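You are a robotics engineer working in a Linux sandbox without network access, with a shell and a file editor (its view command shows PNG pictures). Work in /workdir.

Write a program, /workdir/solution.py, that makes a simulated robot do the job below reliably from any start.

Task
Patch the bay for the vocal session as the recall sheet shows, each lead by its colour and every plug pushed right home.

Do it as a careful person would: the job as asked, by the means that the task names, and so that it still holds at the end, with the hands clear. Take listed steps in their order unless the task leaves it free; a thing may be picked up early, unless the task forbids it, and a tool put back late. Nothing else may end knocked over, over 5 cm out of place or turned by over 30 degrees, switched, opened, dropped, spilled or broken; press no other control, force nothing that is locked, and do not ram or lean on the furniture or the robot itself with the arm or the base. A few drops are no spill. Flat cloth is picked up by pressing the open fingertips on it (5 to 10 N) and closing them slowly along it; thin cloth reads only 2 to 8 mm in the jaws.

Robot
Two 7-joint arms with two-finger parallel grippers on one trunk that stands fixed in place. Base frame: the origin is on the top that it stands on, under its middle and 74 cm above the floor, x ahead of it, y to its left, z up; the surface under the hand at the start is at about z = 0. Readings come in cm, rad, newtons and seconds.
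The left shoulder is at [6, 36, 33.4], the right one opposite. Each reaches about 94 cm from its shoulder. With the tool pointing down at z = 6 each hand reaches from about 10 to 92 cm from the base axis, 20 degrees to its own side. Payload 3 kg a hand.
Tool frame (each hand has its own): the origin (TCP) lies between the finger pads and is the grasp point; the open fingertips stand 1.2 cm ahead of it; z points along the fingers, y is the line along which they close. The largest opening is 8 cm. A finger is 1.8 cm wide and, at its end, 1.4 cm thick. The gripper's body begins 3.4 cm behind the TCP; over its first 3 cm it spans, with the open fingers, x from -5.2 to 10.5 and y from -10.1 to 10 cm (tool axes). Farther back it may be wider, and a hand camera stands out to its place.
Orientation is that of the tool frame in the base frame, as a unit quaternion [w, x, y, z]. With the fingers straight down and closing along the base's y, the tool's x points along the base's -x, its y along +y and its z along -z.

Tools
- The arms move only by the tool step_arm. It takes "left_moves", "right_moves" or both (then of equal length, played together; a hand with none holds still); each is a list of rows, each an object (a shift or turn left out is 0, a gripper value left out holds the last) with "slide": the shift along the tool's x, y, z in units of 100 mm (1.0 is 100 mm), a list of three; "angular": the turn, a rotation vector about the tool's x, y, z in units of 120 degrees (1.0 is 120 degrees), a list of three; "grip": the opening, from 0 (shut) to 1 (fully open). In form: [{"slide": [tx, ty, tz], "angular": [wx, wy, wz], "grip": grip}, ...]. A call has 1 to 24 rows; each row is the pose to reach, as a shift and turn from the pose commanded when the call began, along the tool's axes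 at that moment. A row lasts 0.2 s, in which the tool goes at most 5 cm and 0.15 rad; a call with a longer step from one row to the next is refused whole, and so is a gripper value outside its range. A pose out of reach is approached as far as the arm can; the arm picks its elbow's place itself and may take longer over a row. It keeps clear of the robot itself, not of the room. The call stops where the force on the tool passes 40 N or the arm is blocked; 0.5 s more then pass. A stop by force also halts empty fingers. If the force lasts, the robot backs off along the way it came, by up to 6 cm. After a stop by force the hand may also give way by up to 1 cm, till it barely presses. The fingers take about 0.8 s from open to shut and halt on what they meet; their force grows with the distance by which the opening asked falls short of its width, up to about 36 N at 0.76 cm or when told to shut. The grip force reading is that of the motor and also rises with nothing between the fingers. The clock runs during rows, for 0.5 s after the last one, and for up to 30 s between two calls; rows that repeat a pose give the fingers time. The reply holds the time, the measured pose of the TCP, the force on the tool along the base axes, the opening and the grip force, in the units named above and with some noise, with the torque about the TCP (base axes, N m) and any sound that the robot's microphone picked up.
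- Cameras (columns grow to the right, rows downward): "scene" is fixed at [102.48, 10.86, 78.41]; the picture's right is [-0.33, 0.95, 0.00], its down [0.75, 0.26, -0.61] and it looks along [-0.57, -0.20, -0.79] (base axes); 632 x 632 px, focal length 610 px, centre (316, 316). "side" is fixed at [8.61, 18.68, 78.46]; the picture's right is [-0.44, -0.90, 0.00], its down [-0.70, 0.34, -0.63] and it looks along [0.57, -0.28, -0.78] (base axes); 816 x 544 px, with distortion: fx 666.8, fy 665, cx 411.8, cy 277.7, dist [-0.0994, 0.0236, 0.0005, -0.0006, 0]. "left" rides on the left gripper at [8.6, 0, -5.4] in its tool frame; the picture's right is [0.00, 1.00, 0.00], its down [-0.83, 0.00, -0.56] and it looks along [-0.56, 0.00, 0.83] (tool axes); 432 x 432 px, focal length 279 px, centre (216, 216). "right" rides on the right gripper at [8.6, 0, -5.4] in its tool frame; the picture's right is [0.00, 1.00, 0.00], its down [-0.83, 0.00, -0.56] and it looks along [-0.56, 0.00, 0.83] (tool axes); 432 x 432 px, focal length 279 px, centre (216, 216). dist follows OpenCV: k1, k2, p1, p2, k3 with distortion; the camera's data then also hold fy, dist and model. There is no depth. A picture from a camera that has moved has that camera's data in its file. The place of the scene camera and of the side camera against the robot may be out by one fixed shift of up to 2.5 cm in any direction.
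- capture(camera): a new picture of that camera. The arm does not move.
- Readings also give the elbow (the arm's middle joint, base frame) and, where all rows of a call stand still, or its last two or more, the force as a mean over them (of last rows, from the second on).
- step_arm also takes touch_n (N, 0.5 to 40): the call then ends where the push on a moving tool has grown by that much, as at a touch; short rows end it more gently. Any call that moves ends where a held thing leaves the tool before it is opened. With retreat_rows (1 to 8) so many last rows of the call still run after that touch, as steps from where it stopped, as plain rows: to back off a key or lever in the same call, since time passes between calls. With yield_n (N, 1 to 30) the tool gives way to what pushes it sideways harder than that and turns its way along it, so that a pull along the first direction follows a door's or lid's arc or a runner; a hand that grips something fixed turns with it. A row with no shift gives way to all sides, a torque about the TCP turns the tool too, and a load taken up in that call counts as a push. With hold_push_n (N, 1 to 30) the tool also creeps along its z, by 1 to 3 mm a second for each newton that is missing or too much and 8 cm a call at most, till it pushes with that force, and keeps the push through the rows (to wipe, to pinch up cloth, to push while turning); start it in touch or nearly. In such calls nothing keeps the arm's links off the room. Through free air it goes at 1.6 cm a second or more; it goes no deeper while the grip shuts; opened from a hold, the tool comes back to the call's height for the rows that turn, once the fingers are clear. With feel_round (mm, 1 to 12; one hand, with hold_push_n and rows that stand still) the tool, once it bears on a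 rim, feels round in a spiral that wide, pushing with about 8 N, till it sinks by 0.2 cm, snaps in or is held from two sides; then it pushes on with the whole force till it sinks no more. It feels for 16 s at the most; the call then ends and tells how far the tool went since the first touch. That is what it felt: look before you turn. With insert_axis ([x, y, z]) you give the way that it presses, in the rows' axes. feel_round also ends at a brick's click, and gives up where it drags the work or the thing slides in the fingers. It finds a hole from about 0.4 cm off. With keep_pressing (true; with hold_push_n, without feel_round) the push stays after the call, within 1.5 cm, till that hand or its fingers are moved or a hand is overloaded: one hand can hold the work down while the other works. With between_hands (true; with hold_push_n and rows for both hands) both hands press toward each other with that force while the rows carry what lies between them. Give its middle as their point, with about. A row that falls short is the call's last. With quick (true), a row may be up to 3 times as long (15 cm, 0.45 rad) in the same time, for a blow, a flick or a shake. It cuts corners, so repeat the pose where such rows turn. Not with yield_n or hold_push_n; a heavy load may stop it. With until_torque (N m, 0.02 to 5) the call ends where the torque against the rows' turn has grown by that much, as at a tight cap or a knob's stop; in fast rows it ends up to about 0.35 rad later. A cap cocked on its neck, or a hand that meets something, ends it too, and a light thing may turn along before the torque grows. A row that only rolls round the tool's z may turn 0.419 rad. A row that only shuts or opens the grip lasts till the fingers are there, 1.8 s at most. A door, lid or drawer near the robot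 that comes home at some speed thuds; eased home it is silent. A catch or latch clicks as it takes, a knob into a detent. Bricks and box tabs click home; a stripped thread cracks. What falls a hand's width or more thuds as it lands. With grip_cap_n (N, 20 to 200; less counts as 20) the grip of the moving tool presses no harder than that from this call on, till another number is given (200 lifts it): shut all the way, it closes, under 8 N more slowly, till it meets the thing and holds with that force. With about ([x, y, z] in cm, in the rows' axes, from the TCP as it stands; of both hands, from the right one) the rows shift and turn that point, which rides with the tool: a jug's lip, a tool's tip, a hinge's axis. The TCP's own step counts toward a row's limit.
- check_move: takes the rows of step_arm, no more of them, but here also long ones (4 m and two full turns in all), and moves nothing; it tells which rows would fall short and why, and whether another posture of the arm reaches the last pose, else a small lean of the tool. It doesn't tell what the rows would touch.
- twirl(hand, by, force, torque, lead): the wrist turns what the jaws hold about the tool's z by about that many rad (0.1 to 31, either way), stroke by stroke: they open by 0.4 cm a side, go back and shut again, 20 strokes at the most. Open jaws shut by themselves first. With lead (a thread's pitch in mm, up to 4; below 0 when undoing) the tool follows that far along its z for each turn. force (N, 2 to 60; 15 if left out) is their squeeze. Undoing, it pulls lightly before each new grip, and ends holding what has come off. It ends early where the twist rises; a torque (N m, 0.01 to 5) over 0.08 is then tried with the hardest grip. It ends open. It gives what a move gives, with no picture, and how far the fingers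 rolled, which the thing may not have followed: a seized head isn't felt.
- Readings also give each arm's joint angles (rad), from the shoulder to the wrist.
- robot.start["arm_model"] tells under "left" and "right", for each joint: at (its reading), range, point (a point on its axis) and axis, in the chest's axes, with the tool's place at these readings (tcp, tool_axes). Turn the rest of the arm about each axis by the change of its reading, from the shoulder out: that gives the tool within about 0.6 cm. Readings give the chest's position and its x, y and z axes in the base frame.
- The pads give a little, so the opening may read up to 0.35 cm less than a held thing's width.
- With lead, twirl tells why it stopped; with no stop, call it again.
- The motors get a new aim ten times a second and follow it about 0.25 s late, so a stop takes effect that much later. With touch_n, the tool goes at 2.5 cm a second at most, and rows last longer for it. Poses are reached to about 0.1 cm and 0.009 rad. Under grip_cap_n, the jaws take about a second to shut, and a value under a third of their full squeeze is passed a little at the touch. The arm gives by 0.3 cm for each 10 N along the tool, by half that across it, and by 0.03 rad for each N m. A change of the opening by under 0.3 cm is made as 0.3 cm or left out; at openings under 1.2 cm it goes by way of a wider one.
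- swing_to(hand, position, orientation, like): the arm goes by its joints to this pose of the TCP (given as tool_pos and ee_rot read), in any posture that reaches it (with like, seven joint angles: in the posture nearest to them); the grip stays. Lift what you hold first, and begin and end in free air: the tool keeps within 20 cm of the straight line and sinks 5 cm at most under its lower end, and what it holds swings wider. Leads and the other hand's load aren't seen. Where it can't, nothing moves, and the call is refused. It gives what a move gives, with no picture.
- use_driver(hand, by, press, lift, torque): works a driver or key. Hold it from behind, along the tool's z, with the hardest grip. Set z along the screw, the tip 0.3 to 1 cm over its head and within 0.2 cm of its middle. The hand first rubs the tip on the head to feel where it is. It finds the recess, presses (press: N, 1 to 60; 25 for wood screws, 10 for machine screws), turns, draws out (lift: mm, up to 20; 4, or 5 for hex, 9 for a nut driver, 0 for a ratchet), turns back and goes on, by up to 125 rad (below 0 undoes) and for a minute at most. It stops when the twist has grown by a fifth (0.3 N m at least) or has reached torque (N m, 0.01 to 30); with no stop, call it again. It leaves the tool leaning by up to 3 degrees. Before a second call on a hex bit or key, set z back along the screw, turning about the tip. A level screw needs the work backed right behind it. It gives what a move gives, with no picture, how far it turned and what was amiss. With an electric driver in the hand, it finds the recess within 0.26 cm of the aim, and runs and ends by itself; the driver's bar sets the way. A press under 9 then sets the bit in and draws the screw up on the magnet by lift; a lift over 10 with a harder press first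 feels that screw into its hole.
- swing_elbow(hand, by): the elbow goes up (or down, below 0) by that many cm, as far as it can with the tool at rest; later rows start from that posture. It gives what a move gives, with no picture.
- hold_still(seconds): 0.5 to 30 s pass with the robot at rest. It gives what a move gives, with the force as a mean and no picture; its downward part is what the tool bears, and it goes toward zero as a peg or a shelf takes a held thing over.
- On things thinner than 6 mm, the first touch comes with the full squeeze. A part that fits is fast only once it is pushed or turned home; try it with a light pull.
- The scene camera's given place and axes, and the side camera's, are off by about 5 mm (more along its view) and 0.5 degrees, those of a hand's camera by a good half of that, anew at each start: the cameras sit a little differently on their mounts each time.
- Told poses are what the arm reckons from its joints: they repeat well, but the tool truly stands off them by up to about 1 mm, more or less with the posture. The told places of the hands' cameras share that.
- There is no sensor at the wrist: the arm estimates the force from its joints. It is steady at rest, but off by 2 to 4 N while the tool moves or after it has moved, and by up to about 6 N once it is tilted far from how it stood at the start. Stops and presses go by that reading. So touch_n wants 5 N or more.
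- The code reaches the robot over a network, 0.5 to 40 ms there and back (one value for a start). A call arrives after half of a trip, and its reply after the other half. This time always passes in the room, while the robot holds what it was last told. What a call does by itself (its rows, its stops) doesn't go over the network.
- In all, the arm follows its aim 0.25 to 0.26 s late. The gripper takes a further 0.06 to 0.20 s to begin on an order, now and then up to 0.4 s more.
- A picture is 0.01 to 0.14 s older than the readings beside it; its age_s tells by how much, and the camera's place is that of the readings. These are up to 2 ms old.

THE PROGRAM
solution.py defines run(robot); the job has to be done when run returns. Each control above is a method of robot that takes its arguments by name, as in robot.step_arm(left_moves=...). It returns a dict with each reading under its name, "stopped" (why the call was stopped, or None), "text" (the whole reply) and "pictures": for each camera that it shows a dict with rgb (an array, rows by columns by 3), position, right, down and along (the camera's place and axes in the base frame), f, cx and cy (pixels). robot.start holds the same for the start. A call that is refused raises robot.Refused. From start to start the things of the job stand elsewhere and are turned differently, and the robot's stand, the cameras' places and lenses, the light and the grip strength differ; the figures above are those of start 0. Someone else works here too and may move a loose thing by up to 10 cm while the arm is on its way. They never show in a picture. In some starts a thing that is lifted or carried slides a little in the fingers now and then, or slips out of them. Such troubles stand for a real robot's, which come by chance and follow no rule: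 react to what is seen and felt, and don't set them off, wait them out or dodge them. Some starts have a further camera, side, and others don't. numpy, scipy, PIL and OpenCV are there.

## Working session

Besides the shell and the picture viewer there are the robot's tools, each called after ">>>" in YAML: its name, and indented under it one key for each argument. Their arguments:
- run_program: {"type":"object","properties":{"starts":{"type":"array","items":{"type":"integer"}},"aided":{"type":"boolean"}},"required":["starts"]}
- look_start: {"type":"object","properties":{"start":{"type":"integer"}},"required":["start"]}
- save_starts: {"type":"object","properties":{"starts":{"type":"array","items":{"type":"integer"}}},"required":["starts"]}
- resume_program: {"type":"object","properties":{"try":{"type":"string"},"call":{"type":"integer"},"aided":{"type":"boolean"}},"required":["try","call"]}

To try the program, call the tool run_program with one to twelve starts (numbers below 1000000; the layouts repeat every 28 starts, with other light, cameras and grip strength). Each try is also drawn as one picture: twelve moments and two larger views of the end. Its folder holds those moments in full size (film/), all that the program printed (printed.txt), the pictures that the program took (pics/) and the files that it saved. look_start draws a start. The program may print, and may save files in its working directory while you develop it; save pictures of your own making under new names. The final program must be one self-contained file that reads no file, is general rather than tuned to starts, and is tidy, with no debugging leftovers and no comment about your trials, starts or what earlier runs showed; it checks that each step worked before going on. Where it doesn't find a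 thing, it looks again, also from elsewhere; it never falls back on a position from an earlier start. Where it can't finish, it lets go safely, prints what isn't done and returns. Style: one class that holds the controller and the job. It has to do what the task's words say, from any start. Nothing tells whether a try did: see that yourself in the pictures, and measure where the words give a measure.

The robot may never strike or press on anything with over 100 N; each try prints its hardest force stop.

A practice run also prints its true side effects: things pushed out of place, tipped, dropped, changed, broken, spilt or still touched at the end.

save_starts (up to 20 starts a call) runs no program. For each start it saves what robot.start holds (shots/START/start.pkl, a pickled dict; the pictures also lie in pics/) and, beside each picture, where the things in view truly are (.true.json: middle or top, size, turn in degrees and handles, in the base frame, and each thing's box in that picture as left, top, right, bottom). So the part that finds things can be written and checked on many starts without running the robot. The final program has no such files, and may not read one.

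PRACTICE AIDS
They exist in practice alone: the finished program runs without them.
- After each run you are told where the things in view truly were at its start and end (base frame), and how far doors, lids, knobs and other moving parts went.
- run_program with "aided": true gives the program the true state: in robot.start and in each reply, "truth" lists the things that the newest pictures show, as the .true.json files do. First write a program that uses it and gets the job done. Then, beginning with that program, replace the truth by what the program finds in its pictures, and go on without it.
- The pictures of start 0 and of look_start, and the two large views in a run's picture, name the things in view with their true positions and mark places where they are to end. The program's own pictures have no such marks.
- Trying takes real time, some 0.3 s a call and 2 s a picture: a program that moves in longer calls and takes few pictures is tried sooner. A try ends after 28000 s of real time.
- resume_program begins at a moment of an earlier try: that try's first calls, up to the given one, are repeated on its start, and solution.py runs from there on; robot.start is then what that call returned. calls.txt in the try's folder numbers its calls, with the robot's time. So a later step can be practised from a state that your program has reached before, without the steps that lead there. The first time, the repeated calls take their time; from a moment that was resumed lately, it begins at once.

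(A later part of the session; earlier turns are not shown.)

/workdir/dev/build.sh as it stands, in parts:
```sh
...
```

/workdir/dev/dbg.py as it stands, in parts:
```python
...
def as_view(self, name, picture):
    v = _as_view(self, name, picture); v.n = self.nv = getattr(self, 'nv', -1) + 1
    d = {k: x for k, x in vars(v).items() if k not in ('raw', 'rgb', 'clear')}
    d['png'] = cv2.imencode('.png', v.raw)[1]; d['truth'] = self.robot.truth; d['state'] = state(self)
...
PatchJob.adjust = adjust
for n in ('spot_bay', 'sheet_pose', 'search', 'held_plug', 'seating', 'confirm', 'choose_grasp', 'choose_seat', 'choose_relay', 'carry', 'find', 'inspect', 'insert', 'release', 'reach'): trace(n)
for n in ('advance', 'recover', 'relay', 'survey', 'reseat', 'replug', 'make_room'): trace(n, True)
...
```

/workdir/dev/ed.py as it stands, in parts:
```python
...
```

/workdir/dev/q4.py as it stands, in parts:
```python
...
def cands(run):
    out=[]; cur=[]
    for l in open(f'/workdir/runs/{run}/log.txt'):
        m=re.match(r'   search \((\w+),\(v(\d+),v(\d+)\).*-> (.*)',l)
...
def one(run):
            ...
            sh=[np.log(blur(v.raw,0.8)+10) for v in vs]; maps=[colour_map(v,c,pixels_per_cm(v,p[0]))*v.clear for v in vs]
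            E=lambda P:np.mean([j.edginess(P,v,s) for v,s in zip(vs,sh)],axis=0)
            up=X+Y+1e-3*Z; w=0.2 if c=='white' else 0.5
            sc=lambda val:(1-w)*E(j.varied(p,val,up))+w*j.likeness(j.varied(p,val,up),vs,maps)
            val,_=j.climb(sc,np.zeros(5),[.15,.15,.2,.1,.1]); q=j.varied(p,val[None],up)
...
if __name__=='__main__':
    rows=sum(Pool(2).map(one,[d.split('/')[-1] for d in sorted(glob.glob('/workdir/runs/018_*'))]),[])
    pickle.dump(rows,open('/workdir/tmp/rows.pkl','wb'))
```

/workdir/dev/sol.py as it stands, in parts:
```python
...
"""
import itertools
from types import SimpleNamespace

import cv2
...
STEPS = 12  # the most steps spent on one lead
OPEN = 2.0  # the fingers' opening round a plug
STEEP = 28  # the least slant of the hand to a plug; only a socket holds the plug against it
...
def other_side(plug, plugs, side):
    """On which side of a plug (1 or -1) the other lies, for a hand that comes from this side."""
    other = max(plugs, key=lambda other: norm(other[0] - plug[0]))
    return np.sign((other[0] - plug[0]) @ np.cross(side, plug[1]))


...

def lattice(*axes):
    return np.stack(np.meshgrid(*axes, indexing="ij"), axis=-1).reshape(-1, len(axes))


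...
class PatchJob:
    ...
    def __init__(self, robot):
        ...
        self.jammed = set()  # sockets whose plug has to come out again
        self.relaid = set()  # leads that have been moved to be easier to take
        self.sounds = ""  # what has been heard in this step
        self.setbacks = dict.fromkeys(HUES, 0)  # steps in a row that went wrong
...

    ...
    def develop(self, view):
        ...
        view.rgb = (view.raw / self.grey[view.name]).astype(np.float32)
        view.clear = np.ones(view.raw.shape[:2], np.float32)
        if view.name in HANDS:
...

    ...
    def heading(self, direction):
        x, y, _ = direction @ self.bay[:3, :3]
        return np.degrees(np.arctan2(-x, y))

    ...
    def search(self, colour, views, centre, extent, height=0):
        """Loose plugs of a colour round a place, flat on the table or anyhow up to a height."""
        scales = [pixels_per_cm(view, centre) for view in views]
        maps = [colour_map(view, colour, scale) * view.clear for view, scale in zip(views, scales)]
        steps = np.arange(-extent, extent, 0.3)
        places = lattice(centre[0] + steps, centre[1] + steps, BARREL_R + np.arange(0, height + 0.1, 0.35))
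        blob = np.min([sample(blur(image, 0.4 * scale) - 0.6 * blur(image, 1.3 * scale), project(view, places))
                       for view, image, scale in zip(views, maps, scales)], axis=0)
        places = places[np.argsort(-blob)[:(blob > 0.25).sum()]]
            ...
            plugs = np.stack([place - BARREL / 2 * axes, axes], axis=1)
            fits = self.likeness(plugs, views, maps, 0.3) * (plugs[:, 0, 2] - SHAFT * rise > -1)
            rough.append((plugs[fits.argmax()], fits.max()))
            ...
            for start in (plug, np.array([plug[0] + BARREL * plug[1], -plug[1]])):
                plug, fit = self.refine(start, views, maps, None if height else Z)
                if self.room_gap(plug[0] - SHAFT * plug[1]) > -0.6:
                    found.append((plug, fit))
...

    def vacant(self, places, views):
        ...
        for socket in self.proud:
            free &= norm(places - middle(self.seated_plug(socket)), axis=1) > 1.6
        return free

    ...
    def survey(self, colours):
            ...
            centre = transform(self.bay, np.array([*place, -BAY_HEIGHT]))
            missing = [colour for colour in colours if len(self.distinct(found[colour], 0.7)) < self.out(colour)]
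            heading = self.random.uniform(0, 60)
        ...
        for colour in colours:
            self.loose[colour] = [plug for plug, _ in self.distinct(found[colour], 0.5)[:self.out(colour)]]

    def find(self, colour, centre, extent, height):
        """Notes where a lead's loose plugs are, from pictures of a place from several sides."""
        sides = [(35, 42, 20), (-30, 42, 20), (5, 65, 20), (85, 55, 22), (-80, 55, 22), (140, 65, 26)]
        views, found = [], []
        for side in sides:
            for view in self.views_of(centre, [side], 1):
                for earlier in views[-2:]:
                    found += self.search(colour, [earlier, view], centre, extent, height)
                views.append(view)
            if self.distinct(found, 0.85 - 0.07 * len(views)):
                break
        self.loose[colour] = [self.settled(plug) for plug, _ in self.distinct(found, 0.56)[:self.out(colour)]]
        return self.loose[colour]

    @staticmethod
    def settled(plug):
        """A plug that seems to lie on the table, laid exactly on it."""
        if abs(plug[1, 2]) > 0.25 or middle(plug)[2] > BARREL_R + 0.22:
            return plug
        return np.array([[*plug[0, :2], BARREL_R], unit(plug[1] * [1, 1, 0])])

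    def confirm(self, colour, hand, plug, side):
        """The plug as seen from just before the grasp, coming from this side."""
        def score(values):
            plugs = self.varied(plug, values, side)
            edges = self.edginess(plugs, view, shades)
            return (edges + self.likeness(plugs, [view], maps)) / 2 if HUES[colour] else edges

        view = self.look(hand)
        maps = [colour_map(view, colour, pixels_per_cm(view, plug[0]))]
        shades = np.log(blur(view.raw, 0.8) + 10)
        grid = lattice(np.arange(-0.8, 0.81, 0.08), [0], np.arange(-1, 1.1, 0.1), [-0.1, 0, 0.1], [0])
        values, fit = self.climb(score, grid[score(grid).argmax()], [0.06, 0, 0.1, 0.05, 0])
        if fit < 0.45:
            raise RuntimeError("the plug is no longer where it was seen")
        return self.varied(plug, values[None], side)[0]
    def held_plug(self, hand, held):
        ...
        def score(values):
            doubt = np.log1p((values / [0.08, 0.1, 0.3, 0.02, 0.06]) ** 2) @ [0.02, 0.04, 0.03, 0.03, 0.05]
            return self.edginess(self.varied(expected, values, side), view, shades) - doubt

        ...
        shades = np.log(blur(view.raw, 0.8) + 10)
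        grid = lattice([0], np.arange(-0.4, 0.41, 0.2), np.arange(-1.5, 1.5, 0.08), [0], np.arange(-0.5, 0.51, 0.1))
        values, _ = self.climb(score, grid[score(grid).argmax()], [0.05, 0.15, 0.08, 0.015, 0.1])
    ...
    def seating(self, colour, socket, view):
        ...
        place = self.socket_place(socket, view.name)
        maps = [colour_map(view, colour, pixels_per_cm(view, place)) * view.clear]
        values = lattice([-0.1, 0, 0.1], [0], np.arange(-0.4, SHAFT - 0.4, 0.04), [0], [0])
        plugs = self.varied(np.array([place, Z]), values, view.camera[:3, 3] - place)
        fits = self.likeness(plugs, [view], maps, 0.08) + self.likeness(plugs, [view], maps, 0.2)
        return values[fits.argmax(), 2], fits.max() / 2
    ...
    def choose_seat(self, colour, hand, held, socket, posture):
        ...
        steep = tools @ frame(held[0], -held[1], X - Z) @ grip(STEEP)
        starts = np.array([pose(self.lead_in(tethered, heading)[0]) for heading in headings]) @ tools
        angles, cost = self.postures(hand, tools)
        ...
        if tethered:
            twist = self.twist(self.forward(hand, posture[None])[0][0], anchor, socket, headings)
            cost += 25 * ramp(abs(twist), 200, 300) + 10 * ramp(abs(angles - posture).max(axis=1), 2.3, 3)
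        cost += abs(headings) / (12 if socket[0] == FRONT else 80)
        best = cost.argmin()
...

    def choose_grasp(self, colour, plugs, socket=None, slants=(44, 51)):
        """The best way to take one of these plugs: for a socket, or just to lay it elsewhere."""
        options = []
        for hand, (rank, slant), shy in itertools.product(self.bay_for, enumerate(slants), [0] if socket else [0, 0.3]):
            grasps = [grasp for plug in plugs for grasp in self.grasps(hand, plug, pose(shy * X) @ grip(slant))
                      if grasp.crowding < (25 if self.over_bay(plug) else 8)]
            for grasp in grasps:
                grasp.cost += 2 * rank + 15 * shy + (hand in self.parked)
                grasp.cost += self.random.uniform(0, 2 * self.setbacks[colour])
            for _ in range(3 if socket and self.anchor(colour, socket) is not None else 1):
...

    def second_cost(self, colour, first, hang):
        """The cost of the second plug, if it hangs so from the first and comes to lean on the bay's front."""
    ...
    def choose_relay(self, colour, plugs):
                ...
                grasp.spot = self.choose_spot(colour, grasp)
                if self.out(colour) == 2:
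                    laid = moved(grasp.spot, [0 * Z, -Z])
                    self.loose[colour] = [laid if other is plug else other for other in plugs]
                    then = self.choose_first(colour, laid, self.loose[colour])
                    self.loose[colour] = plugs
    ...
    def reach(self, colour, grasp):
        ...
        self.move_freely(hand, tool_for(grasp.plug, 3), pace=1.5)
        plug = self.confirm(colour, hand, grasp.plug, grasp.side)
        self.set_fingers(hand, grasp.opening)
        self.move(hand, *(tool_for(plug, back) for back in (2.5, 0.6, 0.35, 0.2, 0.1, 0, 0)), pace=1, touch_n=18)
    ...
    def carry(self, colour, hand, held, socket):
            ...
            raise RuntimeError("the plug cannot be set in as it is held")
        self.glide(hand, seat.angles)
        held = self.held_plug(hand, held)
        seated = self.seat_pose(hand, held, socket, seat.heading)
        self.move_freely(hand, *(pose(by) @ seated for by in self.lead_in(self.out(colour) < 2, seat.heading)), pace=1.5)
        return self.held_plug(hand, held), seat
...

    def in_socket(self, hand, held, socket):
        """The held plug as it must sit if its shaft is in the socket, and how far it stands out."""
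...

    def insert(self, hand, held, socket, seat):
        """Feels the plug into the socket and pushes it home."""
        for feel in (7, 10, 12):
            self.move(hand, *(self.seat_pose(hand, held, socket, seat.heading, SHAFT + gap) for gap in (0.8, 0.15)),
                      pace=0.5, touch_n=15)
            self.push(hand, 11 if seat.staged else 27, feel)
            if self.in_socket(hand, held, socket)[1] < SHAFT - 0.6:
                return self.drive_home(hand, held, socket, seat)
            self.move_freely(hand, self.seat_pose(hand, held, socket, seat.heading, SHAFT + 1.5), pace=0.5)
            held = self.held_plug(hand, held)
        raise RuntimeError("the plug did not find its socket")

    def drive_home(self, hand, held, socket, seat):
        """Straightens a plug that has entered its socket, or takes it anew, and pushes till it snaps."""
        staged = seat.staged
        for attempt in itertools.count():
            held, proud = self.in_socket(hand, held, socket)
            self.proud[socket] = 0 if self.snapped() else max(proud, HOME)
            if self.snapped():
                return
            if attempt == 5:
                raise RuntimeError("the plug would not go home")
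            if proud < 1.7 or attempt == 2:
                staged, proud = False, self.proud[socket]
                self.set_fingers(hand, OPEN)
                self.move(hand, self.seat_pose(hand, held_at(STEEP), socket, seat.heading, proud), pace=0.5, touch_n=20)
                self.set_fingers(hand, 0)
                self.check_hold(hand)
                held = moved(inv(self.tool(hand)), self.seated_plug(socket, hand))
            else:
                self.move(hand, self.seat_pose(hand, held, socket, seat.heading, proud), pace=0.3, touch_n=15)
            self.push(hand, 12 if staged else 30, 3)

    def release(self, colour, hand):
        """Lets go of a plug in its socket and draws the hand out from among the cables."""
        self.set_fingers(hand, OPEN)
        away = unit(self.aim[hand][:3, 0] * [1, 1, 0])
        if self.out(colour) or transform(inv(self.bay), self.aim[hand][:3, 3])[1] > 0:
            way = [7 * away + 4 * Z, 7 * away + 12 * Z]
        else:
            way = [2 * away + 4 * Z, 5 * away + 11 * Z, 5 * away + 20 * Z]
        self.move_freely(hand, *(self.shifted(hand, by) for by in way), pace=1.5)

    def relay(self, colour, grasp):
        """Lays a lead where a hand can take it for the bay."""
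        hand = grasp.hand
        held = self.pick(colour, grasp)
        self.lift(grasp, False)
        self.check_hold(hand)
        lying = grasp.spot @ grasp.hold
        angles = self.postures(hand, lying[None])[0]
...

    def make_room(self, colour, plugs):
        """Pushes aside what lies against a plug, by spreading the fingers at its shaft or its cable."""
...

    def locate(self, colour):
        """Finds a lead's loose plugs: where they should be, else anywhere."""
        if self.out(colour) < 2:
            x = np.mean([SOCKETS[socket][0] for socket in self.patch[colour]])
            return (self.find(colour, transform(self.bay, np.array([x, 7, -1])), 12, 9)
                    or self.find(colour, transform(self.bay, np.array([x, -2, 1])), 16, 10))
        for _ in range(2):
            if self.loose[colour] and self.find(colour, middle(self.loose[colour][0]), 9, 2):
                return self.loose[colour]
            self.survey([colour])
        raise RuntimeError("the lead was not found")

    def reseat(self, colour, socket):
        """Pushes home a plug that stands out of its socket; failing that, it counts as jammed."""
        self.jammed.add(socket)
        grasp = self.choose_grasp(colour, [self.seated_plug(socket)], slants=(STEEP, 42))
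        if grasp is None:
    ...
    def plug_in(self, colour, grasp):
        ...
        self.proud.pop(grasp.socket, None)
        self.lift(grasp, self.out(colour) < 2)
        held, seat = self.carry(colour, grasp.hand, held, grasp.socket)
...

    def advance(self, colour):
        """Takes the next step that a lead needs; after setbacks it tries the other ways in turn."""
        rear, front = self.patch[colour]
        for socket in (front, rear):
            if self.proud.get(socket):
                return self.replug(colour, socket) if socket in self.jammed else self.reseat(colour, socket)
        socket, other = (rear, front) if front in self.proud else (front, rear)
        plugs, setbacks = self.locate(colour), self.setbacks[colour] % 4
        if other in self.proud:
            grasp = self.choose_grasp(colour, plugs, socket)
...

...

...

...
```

```bash
cd /workdir/dev; cp -r src /workdir/tmp/src018; cat > e11.py <<'E'
from ed import *
sub(L,'''        view.clear = np.ones(''','''        view.shades = np.log(blur(view.raw, 0.8) + 10)
        view.clear = np.ones(''')
method(P,'likeness','''
    def likeness(plugs, view, margin=0.16):
        """How well each plug's outline fits the view's colour map, compared this far in and outside."""
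        points, normals = outline(plugs, view.camera[:3, 3])
        inner, outer = (sample(view.map, project(view, points + way * normals)) for way in (-margin, margin))
        return (inner - outer)[:, METAL == 0].mean(axis=1) - 0.25 * inner[:, METAL == 1].mean(axis=1)
''')
method(P,'edginess','''
    def edginess(plugs, view):
        """How much of each plug's outline lies on edges of any colour."""
        points, normals = outline(plugs, view.camera[:3, 3])
        margin = max(0.07, 1.2 / pixels_per_cm(view, plugs[0, 0]))
        inner, outer = (sample(view.shades, project(view, points + way * normals)) for way in (-margin, margin))
        in_picture = np.minimum(inner, outer).min(axis=2) > 2
        return (np.tanh(norm(inner - outer, axis=2) / 0.6) * in_picture).mean(axis=1)

    def fit(self, plugs, views, edges=0.5):
        """How well each plug fits the views; the edges count by this share, the colour by the rest."""
        return np.mean([edges * self.edginess(plugs, view) + (1 - edges) * self.likeness(plugs, view)
                        for view in views], axis=0)

    @staticmethod
    def mark(view, colour, place):
        """Gives a view its map of this colour, for plugs near this place."""
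        view.map = colour_map(view, colour, pixels_per_cm(view, place)) * view.clear
        return view
''')
method(P,'refine','''
    def refine(self, plug, views, edges):
        """The best fitting plug near this one, and its fit; with just one view it keeps its height."""
        free, up = (1, X + Y + 1e-3 * Z) if len(views) > 1 else (0, Z)
        values, _ = self.climb(lambda values: self.fit(self.varied(plug, values, up), views, edges),
                               np.zeros(5), [0.2, 0.2 * free, 0.3, 0.12, 0.12 * free], count=150)
        plugs = self.varied(plug, values[None], up)
        return plugs[0], self.fit(plugs, views)[0]
''')
sub(P,'''        scales = [pixels_per_cm(view, centre) for view in views]
        maps = [colour_map(view, colour, scale) * view.clear for view, scale in zip(views, scales)]
''','''        scales = [pixels_per_cm(self.mark(view, colour, centre), centre) for view in views]
''')
sub(P,'''sample(blur(image, 0.4 * scale) - 0.6 * blur(image, 1.3 * scale), project(view, places))
                       for view, image, scale in zip(views, maps, scales)]''','''sample(blur(view.map, 0.4 * scale) - 0.6 * blur(view.map, 1.3 * scale), project(view, places))
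                       for view, scale in zip(views, scales)]''')
sub(P,'''self.likeness(plugs, views, maps, 0.3) * (plugs''','''np.mean([self.likeness(plugs, view, 0.3) for view in views], axis=0)
            fits *= (plugs''')
sub(P,"fits *= (plugs[:, 0, 2] - SHAFT * rise > -1)","fits *= plugs[:, 0, 2] - SHAFT * rise > -1")
sub(P,'''self.refine(start, views, maps, None if height else Z)
                if self.room_gap(plug[0] - SHAFT * plug[1]) > -0.6:''','''self.refine(start, views, 0.2)
                if self.room_gap(plug[0] - SHAFT * plug[1]) > -0.6 and self.room_gap(middle(plug)) > 0.3:''')
sub(P,'''middle(self.seated_plug(socket)), axis=1) > 1.6''','''middle(self.seated_plug(socket)) - 0.7 * Z, axis=1) > 2''')
method(P,'find','''
    def find(self, colour, centre, extent, height):
        """Notes where a lead's loose plugs are, from pictures of a place from several sides."""
        views, found, target = [], [], centre
        for side in ((35, 42, 20), (-30, 42, 20), (5, 65, 20), (85, 55, 22), (-80, 55, 22), (140, 65, 26),
                     (-140, 65, 26), (0, 80, 32)):
            for view in self.views_of(target, [side], 1):
                for earlier in views[-2:]:
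                    found += self.search(colour, [earlier, view], centre, extent, height)
                views.append(view)
                found = self.distinct([self.refine(plug, self.best_views(plug, views), 0.75)
                                       for plug, _ in self.distinct(found, 0.4)[:5]], 0.35)
            fit = found[0][1] if found else 0
            if fit > SURE or len(views) > 2 and not DOUBTFUL < fit < LIKELY or len(views) == 5:
                break
            target = middle(found[0][0]) if fit > DOUBTFUL else centre
        self.loose[colour] = [self.settled(plug) for plug, _ in self.distinct(found, LIKELY)[:self.out(colour)]]
        return self.loose[colour]

    def best_views(self, plug, views):
        return sorted(views, key=lambda view: self.fit(plug[None], [view])[0])[-3:]
''')
sub(P,"if abs(plug[1, 2]) > 0.25 or middle(plug)[2] > BARREL_R + 0.22:","if abs(plug[1, 2]) > 0.2 or middle(plug)[2] > BARREL_R + 0.25:")
sub(P,"self.distinct(found[colour], 0.7)","self.distinct(found[colour], LIKELY)")
sub(P,"self.distinct(found[colour], 0.5)","self.distinct(found[colour], DOUBTFUL)")
sub(H,"OPEN = 2.0","DOUBTFUL, LIKELY, SURE = 0.48, 0.6, 0.72  # how well a plug fits the pictures\nOPEN = 2.0")
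method(P,'confirm','''
    def confirm(self, colour, hand, plug, side):
        """The plug as seen from just before the grasp, coming from this side."""
        def score(values):
            return self.fit(self.varied(plug, values, side), [view], 0.5 if HUES[colour] else 1)

        view = self.look(hand)
        view.map = colour_map(view, colour, pixels_per_cm(view, plug[0]))
        grid = lattice(np.arange(-0.8, 0.81, 0.08), [0], np.arange(-1, 1.1, 0.1), [-0.1, 0, 0.1], [0])
        values, fit = self.climb(score, grid[score(grid).argmax()], [0.06, 0, 0.1, 0.05, 0])
        if fit < 0.45:
            raise RuntimeError("the plug is no longer where it was seen")
        return self.varied(plug, values[None], side)[0]
''')
sub(P,"side), view, shades) - doubt","side), view) - doubt")
sub(P,'''        shades = np.log(blur(view.raw, 0.8) + 10)
        grid = lattice([0]''','''        grid = lattice([0]''')
sub(P,'''        maps = [colour_map(view, colour, pixels_per_cm(view, place)) * view.clear]
''','''        self.mark(view, colour, place)
''')
sub(P,"self.likeness(plugs, [view], maps, 0.08) + self.likeness(plugs, [view], maps, 0.2)","self.likeness(plugs, view, 0.08) + self.likeness(plugs, view, 0.2)")
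sub('dbg.py',"('raw', 'rgb', 'clear')","('raw', 'rgb', 'clear', 'shades', 'map')")
E
python3 e11.py; sh build.sh; cat > q6.py <<'E'
from off import *
from q4 import cands
from multiprocessing import Pool
import re,sol
def one(run):
    rows=[]; seen=0
    for f in cands(run):
        if not f: continue
        c=f[0][0]; ns=sorted({x for r in f for x in r[1:3]})
        if c!='white' and len(f)==1 and f[0][1]%4: continue
        if len(f)>1:
            seen+=1
            if seen>6 and seen%3: continue
        l=[l for l in open(f'/workdir/runs/{run}/log.txt') if l.startswith(f'   search ({c},(v{ns[0]},v{ns[1]})')][0]
        cen,ext,h=eval(re.search(r'\),(\[.*?)\) ->',l)[1])
        j,v=load(run,ns[0]); vs=[v]+[load(run,n,j)[1] for n in ns[1:]]; q=list(vs)
        j.views_of=lambda *a,**k:[q.pop(0)] if q else []
        got=[]; d=PatchJob.distinct
        j.distinct=lambda found,least:(got.append(found),d(found,least))[1]
        t0=time.time(); j.find(c,np.array(cen),ext,h)
        for k,(p,fit) in enumerate(got[-1][:3]):
            ds=[norm(np.array(t['centre'])-p[0]-.4*p[1]) for t in truth(vs[-1],c)]
            rows.append((run[9:],ns[0],len(vs)-len(q),c,k,fit,min(ds) if ds else -1,middle(p),np.degrees(np.arccos(p[1,2])),time.time()-t0))
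    for l in list(open(f'/workdir/runs/{run}/log.txt'))[:130]:
        m=re.match(r'   search \((white|purple|green),\(v(\d+)\),(\[.*?\])',l)
        if m:
            j,v=load(run,int(m[2])); r=j.search(m[1],[v],np.array(eval(m[3])),22)
            if r: rows.append(('S',m[1][0]+'/'.join('%.0f'%(100*f) for _,f in r[:3])))
    return rows
rows=sum(Pool(2).map(one,[d.split('/')[-1] for d in sorted(glob.glob('/workdir/runs/018_*'))],1),[])
print(*[r[1] for r in rows if r[0]=='S']); R=[r for r in rows if r[0]!='S']
P=lambda x:np.percentile(x,[0,5,25,50,95,100])
for n in(2,3):
  for nm,s in(('true',[r for r in R if 0<=r[6]<1]),('false',[r for r in R if r[6]>=1])):
    s=[r[5] for r in s if min(r[2],3)==n]; print(n,nm,len(s),P(s))
print('time',P([r[9] for r in R]))
for r in R:
    if r[3]=='white' and r[5]>.5 or r[6]>=1 and r[5]>.57 or 0<=r[6]<1 and r[5]<.66: print('%s:%d/%d%s %.0f %s%.0f,%.0f,%.1f t%.0f'%(*r[:3],r[3][0],100*r[5],'F'*int(r[6]>=1),*r[7],r[8]),end=' | ')
E
export OMP_NUM_THREADS=1; time python3 q6.py
```

```text
g84/83 p78/43/39 w79/55/31 w86/85/55 p78/77 g81/80/35 p75/33/33 w75/62 w81/80/53 p72/68 g74/73/40 p71/61/45 w76/67/48 w84/81/52 g81/81 p76/34 w76/64/54 w81/80/52 p75/74 g77/75 p76/33 w72/64/37 w79/76/53 p72/71/36 g82/80/39 p52/33/31 w51/47/45 w69/68/53 p73/73/32 g82/79 p69/65/33 w78/70/39 g86/81/36 p80/38/32 w80/70 p78/77/37 g80/80/34 p77 w67/33/32 w77/75/51 p76/75/33 g81/81/40 p77 w81/70 p73/72/31 g79/79/35 p79/32/31 w78/71/52 p74/74/36 g81/81/37 p76/33/31 w66/53/40 w81/76/53 p73/73/33
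2 true 63 [0.41 0.67 0.76 0.81 0.87 0.91]
2 false 40 [0.41 0.43 0.46 0.5  0.59 0.63]
3 true 4 [0.41 0.41 0.41 0.44 0.47 0.48]
3 false 16 [0.37 0.38 0.4  0.43 0.5  0.51]
time [ 1.34  1.41  1.58  2.24  9.21 13.96]
1:56/3w 71 63,-8,0.7 t89 | 1:56/3w 69 68,-8,0.8 t88 | 1:62/2w 81 53,-14,4.1 t23 | 1:62/2w 51 42,-24,7.0 t108 | 12:44/2p 41 55,-15,3.0 t116 | 12:59/3w 73 64,-5,0.8 t87 | 12:59/3w 65 65,-6,0.7 t88 | 12:63/3w 74 64,-5,0.8 t88 | 12:63/3w 69 68,-7,0.8 t88 | 12:69/2w 81 43,-15,4.3 t17 | 13:64/3w 68 69,-9,0.8 t88 | 13:64/3w 68 66,-8,0.9 t85 | 13:84/4w 52 49,-14,1.0 t79 | 13:106/4w 52 49,-14,1.1 t81 | 19:59/3w 71 64,-2,0.8 t88 | 19:59/3w 67 66,-3,0.8 t88 | 19:63/3w 71 64,-2,0.8 t88 | 19:63/3w 67 69,-3,0.8 t88 | 19:69/2w 85 42,-15,4.3 t15 | 22:86/3w 70 63,-1,0.9 t88 | 22:86/3w 65 67,-3,0.9 t88 | 22:106/3w 61 42,-14,4.6 t49 | 22:172/2g 62 F56,-7,2.0 t80 | 22:188/2g 58 F54,-19,7.6 t158 | 23:28/2y 51 58,-16,5.6 t88 | 23:63/2w 64 70,-6,0.9 t88 | 23:63/2w 63 64,-4,0.9 t88 | 23:68/2w 79 43,-15,4.4 t12 | 26:53/3p 41 60,-20,5.6 t80 | 26:62/3p 41 60,-20,5.7 t80 | 26:72/3p 46 60,-20,5.9 t75 | 26:80/2o 63 F51,-4,1.9 t81 | 26:100/3w 64 62,-2,0.7 t88 | 26:100/3w 64 66,-3,0.7 t88 | 26:132/2w 77 53,-13,3.3 t43 | 26:163/3w 67 43,-15,0.8 t81 | 26:176/2g 61 56,-9,0.8 t90 | 26:196/2g 58 F57,-8,1.9 t82 | 26:234/4p 48 60,-19,5.9 t77 | 26:308/3w 71 44,-15,0.9 t97 | 3:62/3w 70 63,-9,0.8 t88 | 3:62/3w 66 65,-9,0.8 t88 | 3:66/3w 74 60,-8,0.8 t89 | 3:66/3w 72 65,-9,0.8 t88 | 3:72/2w 85 43,-20,4.2 t19 | 4:58/2w 68 74,-23,0.7 t89 | 4:58/2w 68 78,-25,0.7 t88 | 4:74/2w 64 74,-16,0.8 t88 | 4:74/2w 56 79,-16,1.4 t75 | 4:79/2w 85 42,-20,4.2 t18 | 4:79/2w 51 49,-29,6.9 t72 | 5:61/3w 70 65,-5,0.8 t87 | 5:61/3w 67 63,-5,0.8 t88 | 5:65/3w 71 65,-5,0.8 t89 | 5:65/3w 70 61,-4,0.8 t89 | 5:71/2w 75 52,-14,4.2 t23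 | 5:71/2w 55 37,-26,4.8 t83 | 5:71/2w 51 38,-24,5.6 t71 | 7:48/2o 57 F49,-22,9.3 t75 | 7:53/2w 73 62,-8,0.9 t95 | 7:53/2w 68 64,-9,0.8 t87 | 7:62/3w 76 62,-8,0.9 t95 | 7:62/3w 72 64,-9,0.8 t86 | 7:66/2w 73 50,-8,0.9 t96 | 7:66/2w 69 54,-7,0.8 t88 | 7:71/2w 77 44,-17,7.3 t62 | 7:76/2g 59 F58,-4,2.4 t85 | 8:53/3w 66 70,-7,0.8 t88 | 8:53/3w 64 66,-7,0.8 t89 | 8:59/2w 85 42,-15,4.3 t15 | 8:59/2w 50 52,-23,8.6 t35 | 
real	3m17.659s
user	6m25.887s
sys	0m0.397s
```

```bash
cd /workdir/dev; cat > e12.py <<'E'
from ed import *
sub(H,"0.48, 0.6, 0.72","0.46, 0.57, 0.67")
sub(P,'''            fit = found[0][1] if found else 0
            if fit > SURE or len(views) > 2 and not DOUBTFUL < fit < LIKELY or len(views) == 5:
                break
            target = middle(found[0][0]) if fit > DOUBTFUL else centre
''','''            fits = [fit for _, fit in found[:self.out(colour)] if fit > DOUBTFUL]
            if min(fits, default=0) > SURE or len(views) > 2 and min(fits, default=1) > LIKELY or len(views) == 5:
                break
            target = middle(found[0][0]) if fits else centre
''')
sub(H,'''    """On which side of a plug (1 or -1) the other lies, for a hand that comes from this side."""
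    other = max(plugs, key=lambda other: norm(other[0] - plug[0]))
    return np.sign((other[0] - plug[0]) @ np.cross(side, plug[1]))''','''    """To which side (1 or -1) a plug's cable loops back, for a hand that comes from this side."""
    other = max(plugs, key=lambda other: norm(other[0] - plug[0]))
    return np.sign([1, 8] @ (other - plug) @ np.cross(side, plug[1]))''')
# planning
method(N,'lead_in','''
    def lead_in(self, colour, socket, heading):
        """The way to just over a socket, as shifts from where the tool ends up.

        A free lead comes in low from the front, so that its other plug ends up leaning on
        the bay. A tethered plug comes down on the hand's side, to nudge other cables aside.
        """
        front, side, over = self.direction(0), self.direction(heading), (SHAFT + 1.2) * Z
        if self.anchor(colour, socket) is None:
            return [12 * front + 11 * Z, 10 * front + over, over]
        return [5 * side + (16 if socket[0] == REAR else 8) * Z, 2.5 * side + 7.3 * Z, over]
''')
sub(N,"self.lead_in(tethered, heading)","self.lead_in(colour, socket, heading)")
sub(N,'''            twist = self.twist(self.forward(hand, posture[None])[0][0], anchor, socket, headings)
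            cost += 25 * ramp(abs(twist), 200, 300) + 10 * ramp(abs(angles - posture).max(axis=1), 2.3, 3)
''','''            harmless = 175 + 6 * norm(self.socket_place(socket) - anchor)
            cost += np.maximum(abs(self.twist(hand, posture, angles, anchor, socket)) - harmless, 0) / 4
            cost += 10 * ramp(abs(angles - posture).max(axis=1), 2.3, 3)
''')
method(N,'twist','''
    def twist(self, hand, start, ends, anchor, socket):
        """How far the cable is twisted on the way to each posture over a socket; much twist throws a loop."""
        tools = self.forward(hand, np.linspace(start, ends, 12).reshape(-1, 7))[0]
        turned = np.diff(self.heading(tools[:, :3, 1]).reshape(12, -1), axis=0)
        swept = self.heading(self.socket_place(socket) - anchor) - self.heading(tools[0, :3, 3] - anchor)
        return wrapped(turned).sum(axis=0) - 2 * wrapped(swept)
''')
sub(L,"x, y, _ = direction @ self.bay[:3, :3]","x, y, _ = (direction @ self.bay[:3, :3]).T")
sub(H,'''def lattice(''','''def wrapped(degrees):
    return (degrees + 180) % 360 - 180


def lattice(''')
sub(N,'''slants=(44, 51)):''','''slants=(44, 51, 60, 70)):''')
sub(N,'''        for hand, (rank, slant), shy in itertools.product(self.bay_for, enumerate(slants), [0] if socket else [0, 0.3]):
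''','''        for (rank, slant), shy, hand in itertools.product(enumerate(slants), [0] if socket else [0, 0.3], self.bay_for):
            handicap = rank * (rank + 1) + 15 * shy
            if cheapest(options) and cheapest(options).cost < handicap:
                continue
''')
sub(N,'''                grasp.cost += 2 * rank + 15 * shy + (hand in self.parked)
                grasp.cost += self.random''','''                grasp.cost += handicap + (hand in self.parked) + self.random''')
sub(N,'''    def second_cost(''','''    def choose_with_room(self, colour, plugs):
        """The best way to begin a free lead if no loose plug were in the way."""
        loose, self.loose = self.loose, {}
        grasp = cheapest(self.choose_first(colour, plug, plugs) for plug in plugs)
        self.loose = loose
        return grasp

    def second_cost(''')
# hands
sub(D,'''        plug = self.confirm(colour, hand, grasp.plug, grasp.side)
''','''        seated = any(np.allclose(grasp.plug, self.seated_plug(socket)) for socket in self.proud)
        plug = grasp.plug if seated else self.confirm(colour, hand, grasp.plug, grasp.side)
''')
method(D,'lift','''
    def lift(self, grasp, height, ahead):
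        """Lifts a plug this high over the bay's top and at least this far ahead of its middle line."""
        hand = grasp.hand
        _, y, z = transform(inv(self.bay), self.aim[hand][:3, 3])
        if self.over_bay(grasp.plug):
            way = [4 * Z, (max(height, 19) - z) * Z]
        else:
            way = [5 * Z + 1.5 * self.direction(0) * (y < 9), (height - z) * Z]
        way.append(way[-1] + max(ahead - y, 0) * self.direction(0))
        self.move_freely(hand, *(self.shifted(hand, by) for by in way), pace=2)
        self.check_hold(hand)

    def lift_lead(self, grasp):
        """Lifts a free lead by one plug; from over the bay, so high and far that all of it comes clear."""
        self.lift(grasp, *((31, 22) if self.over_bay(grasp.plug) else (7.5, 14)))

    def stand_up(self, hand, goal):
        """Rolls the wrist toward a posture on the spot, so that the lead hangs clear of the others."""
        angles, arm = self.joints(hand), self.arms[hand]
        roll = np.clip((goal - angles)[[4, 6]] @ [np.cos(goal[5]), 1], -np.pi, np.pi)
        angles[6] = np.clip(angles[6] + roll, arm.low[6] + 0.15, arm.high[6] - 0.15)
        tool = self.forward(hand, angles[None])[0]
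        angles, cost = self.postures(hand, pose(max(0, 19 - tool[0, 2, 3]) * Z) @ tool, angles)
        self.swing(hand, angles[np.isfinite(cost)])
''')
sub(D,'''        self.glide(hand, seat.angles)
''','''        if self.out(colour) == 2:
            self.stand_up(hand, seat.angles)
        self.glide(hand, seat.angles)
''')
sub(D,"self.lead_in(self.out(colour) < 2, seat.heading)","self.lead_in(colour, socket, seat.heading)")
method(D,'in_socket','''
    def standing_out(self, hand, held, socket):
        """How far the held plug stands out of the socket, if its shaft is in it."""
        pads = [1, 2] @ moved(self.tool(hand), held)
        return norm(pads - self.socket_place(socket, hand)) - 2
''')
method(D,'insert','''
    def insert(self, hand, held, socket, seat):
        """Feels the plug into the socket and pushes it home.

        The camera hardly sees a plug lean toward or away from it, so after a miss the hand
        tries again farther forward and back.
        """
        for forward in (0, 0.5, 1, -0.5, 1.5, -1, 0.25, 2, -1.5):
            aside = pose(-forward * self.direction(seat.heading))
            over, close = (aside @ self.seat_pose(hand, held, socket, seat.heading, SHAFT + gap) for gap in (0.8, 0.15))
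            self.move(hand, over, close, pace=0.5, touch_n=15)
            self.push(hand, 11, 3)
            if self.standing_out(hand, held, socket) < SHAFT - 0.65:
                return self.drive_home(hand, held, socket, seat)
            self.move_freely(hand, self.shifted(hand, 1.2 * Z), pace=0.5)
            held = self.held_plug(hand, held)
        raise RuntimeError("the plug did not find its socket")
''')
method(D,'drive_home','''
    def drive_home(self, hand, held, socket, seat):
        """Straightens a plug that has entered its socket, or takes it anew, and pushes till it snaps."""
        staged = seat.staged
        for attempt in itertools.count():
            proud = max(self.standing_out(hand, held, socket), HOME)
            self.proud[socket] = 0 if self.snapped() else proud
            if self.snapped():
                return
            if attempt == 5:
                raise RuntimeError("the plug would not go home")
            if proud < 1.7 and (staged or attempt) or attempt == 3:
                staged = False
                self.set_fingers(hand, OPEN)
                self.move(hand, self.seat_pose(hand, held_at(STEEP), socket, seat.heading, proud), pace=0.5, touch_n=20)
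                self.set_fingers(hand, 0)
                self.check_hold(hand)
                held = moved(inv(self.tool(hand)), self.seated_plug(socket, hand))
            else:
                self.move(hand, self.seat_pose(hand, held, socket, seat.heading, proud), pace=0.3, touch_n=15)
            self.push(hand, 12 if staged else 30 if attempt else 27, 3)
''')
method(D,'release','''
    def release(self, colour, hand):
        """Lets go of a plug in its socket and draws the hand out from among the cables."""
        self.set_fingers(hand, OPEN)
        away = unit(self.aim[hand][:3, 0] * [1, 1, 0])
        backward = self.out(colour) or transform(inv(self.bay), self.aim[hand][:3, 3])[1] > 0
        way = [(7, 4), (7, 12)] if backward else [(2, 4), (5, 11), (5, 20)]
        for share in (1, 0.75, 0.5):
            tools = np.array([self.shifted(hand, share * back * away + up * Z) for back, up in way])
            if np.isfinite(self.postures(hand, tools, self.joints(hand))[1]).all():
                break
        if self.move(hand, *tools, pace=1.5):
            self.back_off(hand)
''')
sub(D,'''        self.lift(grasp, False)
        self.check_hold(hand)
''','''        self.lift_lead(grasp) if self.out(colour) == 2 else self.lift(grasp, 7.5, 12)
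''')
sub(D,'''        self.lift_lead(grasp) if self.out(colour) == 2 else self.lift(grasp, 7.5, 12)
''','''        self.lift(grasp, *self.lift_for(colour, grasp))
''')
method(D,'lift_lead','''
    def lift_for(self, colour, grasp, socket=None):
        """How high and how far ahead to lift a plug; a free lead has to come clear of the bay altogether."""
        if self.out(colour) == 2:
            return (31, 22) if self.over_bay(grasp.plug) else (7.5, 14)
        return (7.5, 12) if socket is None else (9, 7) if socket[0] == FRONT else (18.5, -9)
''')
method(D,'recover','''
    def back_off(self, hand):
        """Takes an empty hand gently up into free air; the fingers open wider on the way, to free a cable."""
        self.move(hand, self.shifted(hand, -3 * self.aim[hand][:3, 2] + 2 * Z), pace=0.5, touch_n=20)
        away = unit(-self.aim[hand][:3, 2] * [1, 1, 0])
        for way in (unit(Z + 0.4 * away), Z, unit(Z - 0.5 * away), unit(Z + 2 * away)):
            rise = np.clip(26 - self.aim[hand][2, 3], 4, 20)
            if not self.move(hand, self.shifted(hand, rise * way), opening=4, pace=0.5, touch_n=20):
                return

    def set_down(self, hand):
        """Lowers a held plug to the table in front of the bay."""
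        _, y, z = transform(inv(self.bay), self.aim[hand][:3, 3])
        up, ahead = max(18 - z, 0) * Z * (y < 6), max(12 - y, 0) * self.direction(0)
        if not self.move(hand, self.shifted(hand, up), self.shifted(hand, up + ahead), pace=0.5, touch_n=20):
            tools = np.array([self.shifted(hand, -down * Z) for down in range(40)])
            self.move(hand, tools[max(np.argmax(self.hand_gap(tools, OPEN) < 4) - 1, 0)], pace=0.5, touch_n=12)

    def recover(self):
        """Sets down a loose plug that is held, lets go and takes the working hand back into free air."""
        for hand in set(HANDS) - self.parked:
            self.aim[hand] = self.tool(hand)
            place = self.aim[hand][:3, 3]
            if self.holds_plug(hand) and all(norm(middle(self.seated_plug(socket)) - place) > 2.5
                                             for socket in self.proud):
                self.set_down(hand)
            self.set_fingers(hand, max(self.opening(hand), OPEN))
            self.back_off(hand)
''')
sub(T,"self.lift(grasp, self.out(colour) < 2)","self.lift(grasp, *self.lift_for(colour, grasp, grasp.socket))")
method(T,'locate','''
    def locate(self, colour):
        """Finds a lead's loose plugs: where they should be, else on the table, else on the bay."""
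        def as_noted():
            places = [middle(plug) for plug in self.loose[colour]]
            return places and self.find(colour, places[0], 9, places[0][2] + 1.5)

        def at_bay(x, y, z):
            return self.find(colour, transform(self.bay, np.array([x, y, z])), 12, 10)

        x = np.mean([SOCKETS[socket][0] for socket in self.patch[colour]])
        if not (as_noted() or at_bay(x, 7, -1)):
            self.survey([colour])
            return as_noted() or at_bay(9, 1, 1) or at_bay(-9, 1, 1)
        return self.loose[colour]
''')
method(T,'advance','''
    def advance(self, colour):
        """Takes the next step that a lead needs."""
        rear, front = self.patch[colour]
        for socket in (front, rear):
            if self.proud.get(socket):
                return self.replug(colour, socket) if socket in self.jammed else self.reseat(colour, socket)
        if self.out(colour) == 2:
            return self.begin_lead(colour)
        return self.finish_lead(colour, *((rear, front) if front in self.proud else (front, rear)))

    def begin_lead(self, colour):
        """Plugs in a lead's first plug, or first makes that easier; after setbacks it tries each way in turn."""
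        plugs, setbacks = self.locate(colour), self.setbacks[colour] % 4
        if not plugs:
            raise RuntimeError(f"the {colour} lead was not found")
        ways = {self.plug_in: setbacks < 2 and cheapest(self.choose_first(colour, plug, plugs) for plug in plugs)}
        if not ways[self.plug_in] or ways[self.plug_in].cost > 12:
            ways[self.relay] = setbacks < 3 and self.choose_relay(colour, plugs)
            ways[self.make_room] = self.choose_with_room(colour, plugs)
        costs = {way: grasp.cost + (way != self.plug_in) * (8 + 20 * self.detours[colour, way])
                 for way, grasp in ways.items() if grasp}
        way = min(costs, key=costs.get, default=self.make_room)
        self.detours[colour, way] += 1
        way(colour, ways.get(way))

    def finish_lead(self, colour, socket, other):
        """Plugs in a lead's second plug; if that cannot be taken, it moves it or the first."""
        plugs, setbacks = self.locate(colour), self.setbacks[colour] % 4
        grasp = setbacks < 2 and self.choose_grasp(colour, plugs, socket)
        if grasp:
            return self.plug_in(colour, grasp)
        grasp = setbacks < 3 and self.choose_relay(colour, plugs)
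        self.detours[colour, socket] += 1
        if grasp and self.detours[colour, socket] % 3:
            return self.relay(colour, grasp)
        return self.replug(colour, other)
''')
sub(H,'''        self.relaid = set()  # leads that have been moved to be easier to take
''','''        self.detours = Counter()  # how often a lead has been moved to be easier to take
''')
sub(H,"import itertools\n","import itertools\nfrom collections import Counter\n")
method(D,'make_room','''
    def make_room(self, colour, wanted):
        """Pushes aside what lies against a plug, by spreading the fingers at its shaft or its cable."""
        options = [grasp for hand, plug, along in itertools.product(self.bay_for, self.loose[colour], (3, -3))
                   for grasp in self.grasps(hand, plug, pose([0.12, 0, along]) @ grip(90), 1.3)]
        if not options:
            raise RuntimeError(f"no hand can take a {colour} plug")
        for grasp in options:
            grasp.cost += self.random.uniform(0, 2) + (3 if wanted and wanted.plug is not grasp.plug else 0)
        grasp = cheapest(options)
        self.reach(colour, grasp)
        self.set_fingers(grasp.hand, 6)
        self.move_freely(grasp.hand, self.shifted(grasp.hand, 12 * Z), pace=2)
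        self.survey([other for other in self.patch if self.loose[other]])
''')
sub('dbg.py',"'choose_relay', 'carry'","'choose_relay', 'choose_with_room', 'carry'")
E
python3 e12.py; sh build.sh; python3 -m pyflakes sol.py; export OMP_NUM_THREADS=1; python3 p1.py 1 4 13 22 26
```

```text
1 | y:r44/c10[79 -22]/27F0 | r:NONE RELAY l90/c9[30 -18]/-18->[30 -11]/-15 | p:l44/c11[30  1]/4F0 10s
4 | y:r44/c4[73 -12]/33R-80 | r:r60/c15[38 -5]/136R-90 no l90/c77[38 -5]/136->[41 -8]/-0 | p:r44/c15[26 -19]/13F-5 no l90/c16[26 -19]/13->[26 -16]/-15 18s
13 | y:NONE RELAY r90/c6[75 -5]/-36->[53 -6]/-15 | r:r44/c9[37 -6]/16R-90 | p:l44/c10[30 -16]/-2F0 13s
22 | y:l44/c34[76 -7]/3F0 RELAY r90/c7[76 -7]/3->[76 -11]/30 | r:NONE RELAY l90/c10[29 -20]/-19->[26 -3]/-30 | p:l44/c10[28 -6]/-30F0 16s
26 | y:r44/c7[74 -10]/13R-80 | r:r44/c4[37 -8]/20R-90 | p:NONE RELAY l90/c17[30 -16]/-30->[30 -11]/-15 12s
python3.13: No module named pyflakes
```

```bash
cd /workdir/dev; python3 - <<'E'
from ed import *
sub(N,'''            cost += np.maximum(abs(self.twist(hand, posture, angles, anchor, socket)) - harmless, 0) / 4
''','''            twist = abs(self.twist(hand, posture, angles, anchor, socket))
            cost += np.interp(twist - harmless, [0, 100, 300], [0, 25, 40])
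''')
sub(D,"self.hand_gap(tools, OPEN) < 4","self.hand_gap(tools, OPEN) < 2.5")
E
sh build.sh
```

```text
(no output)
```

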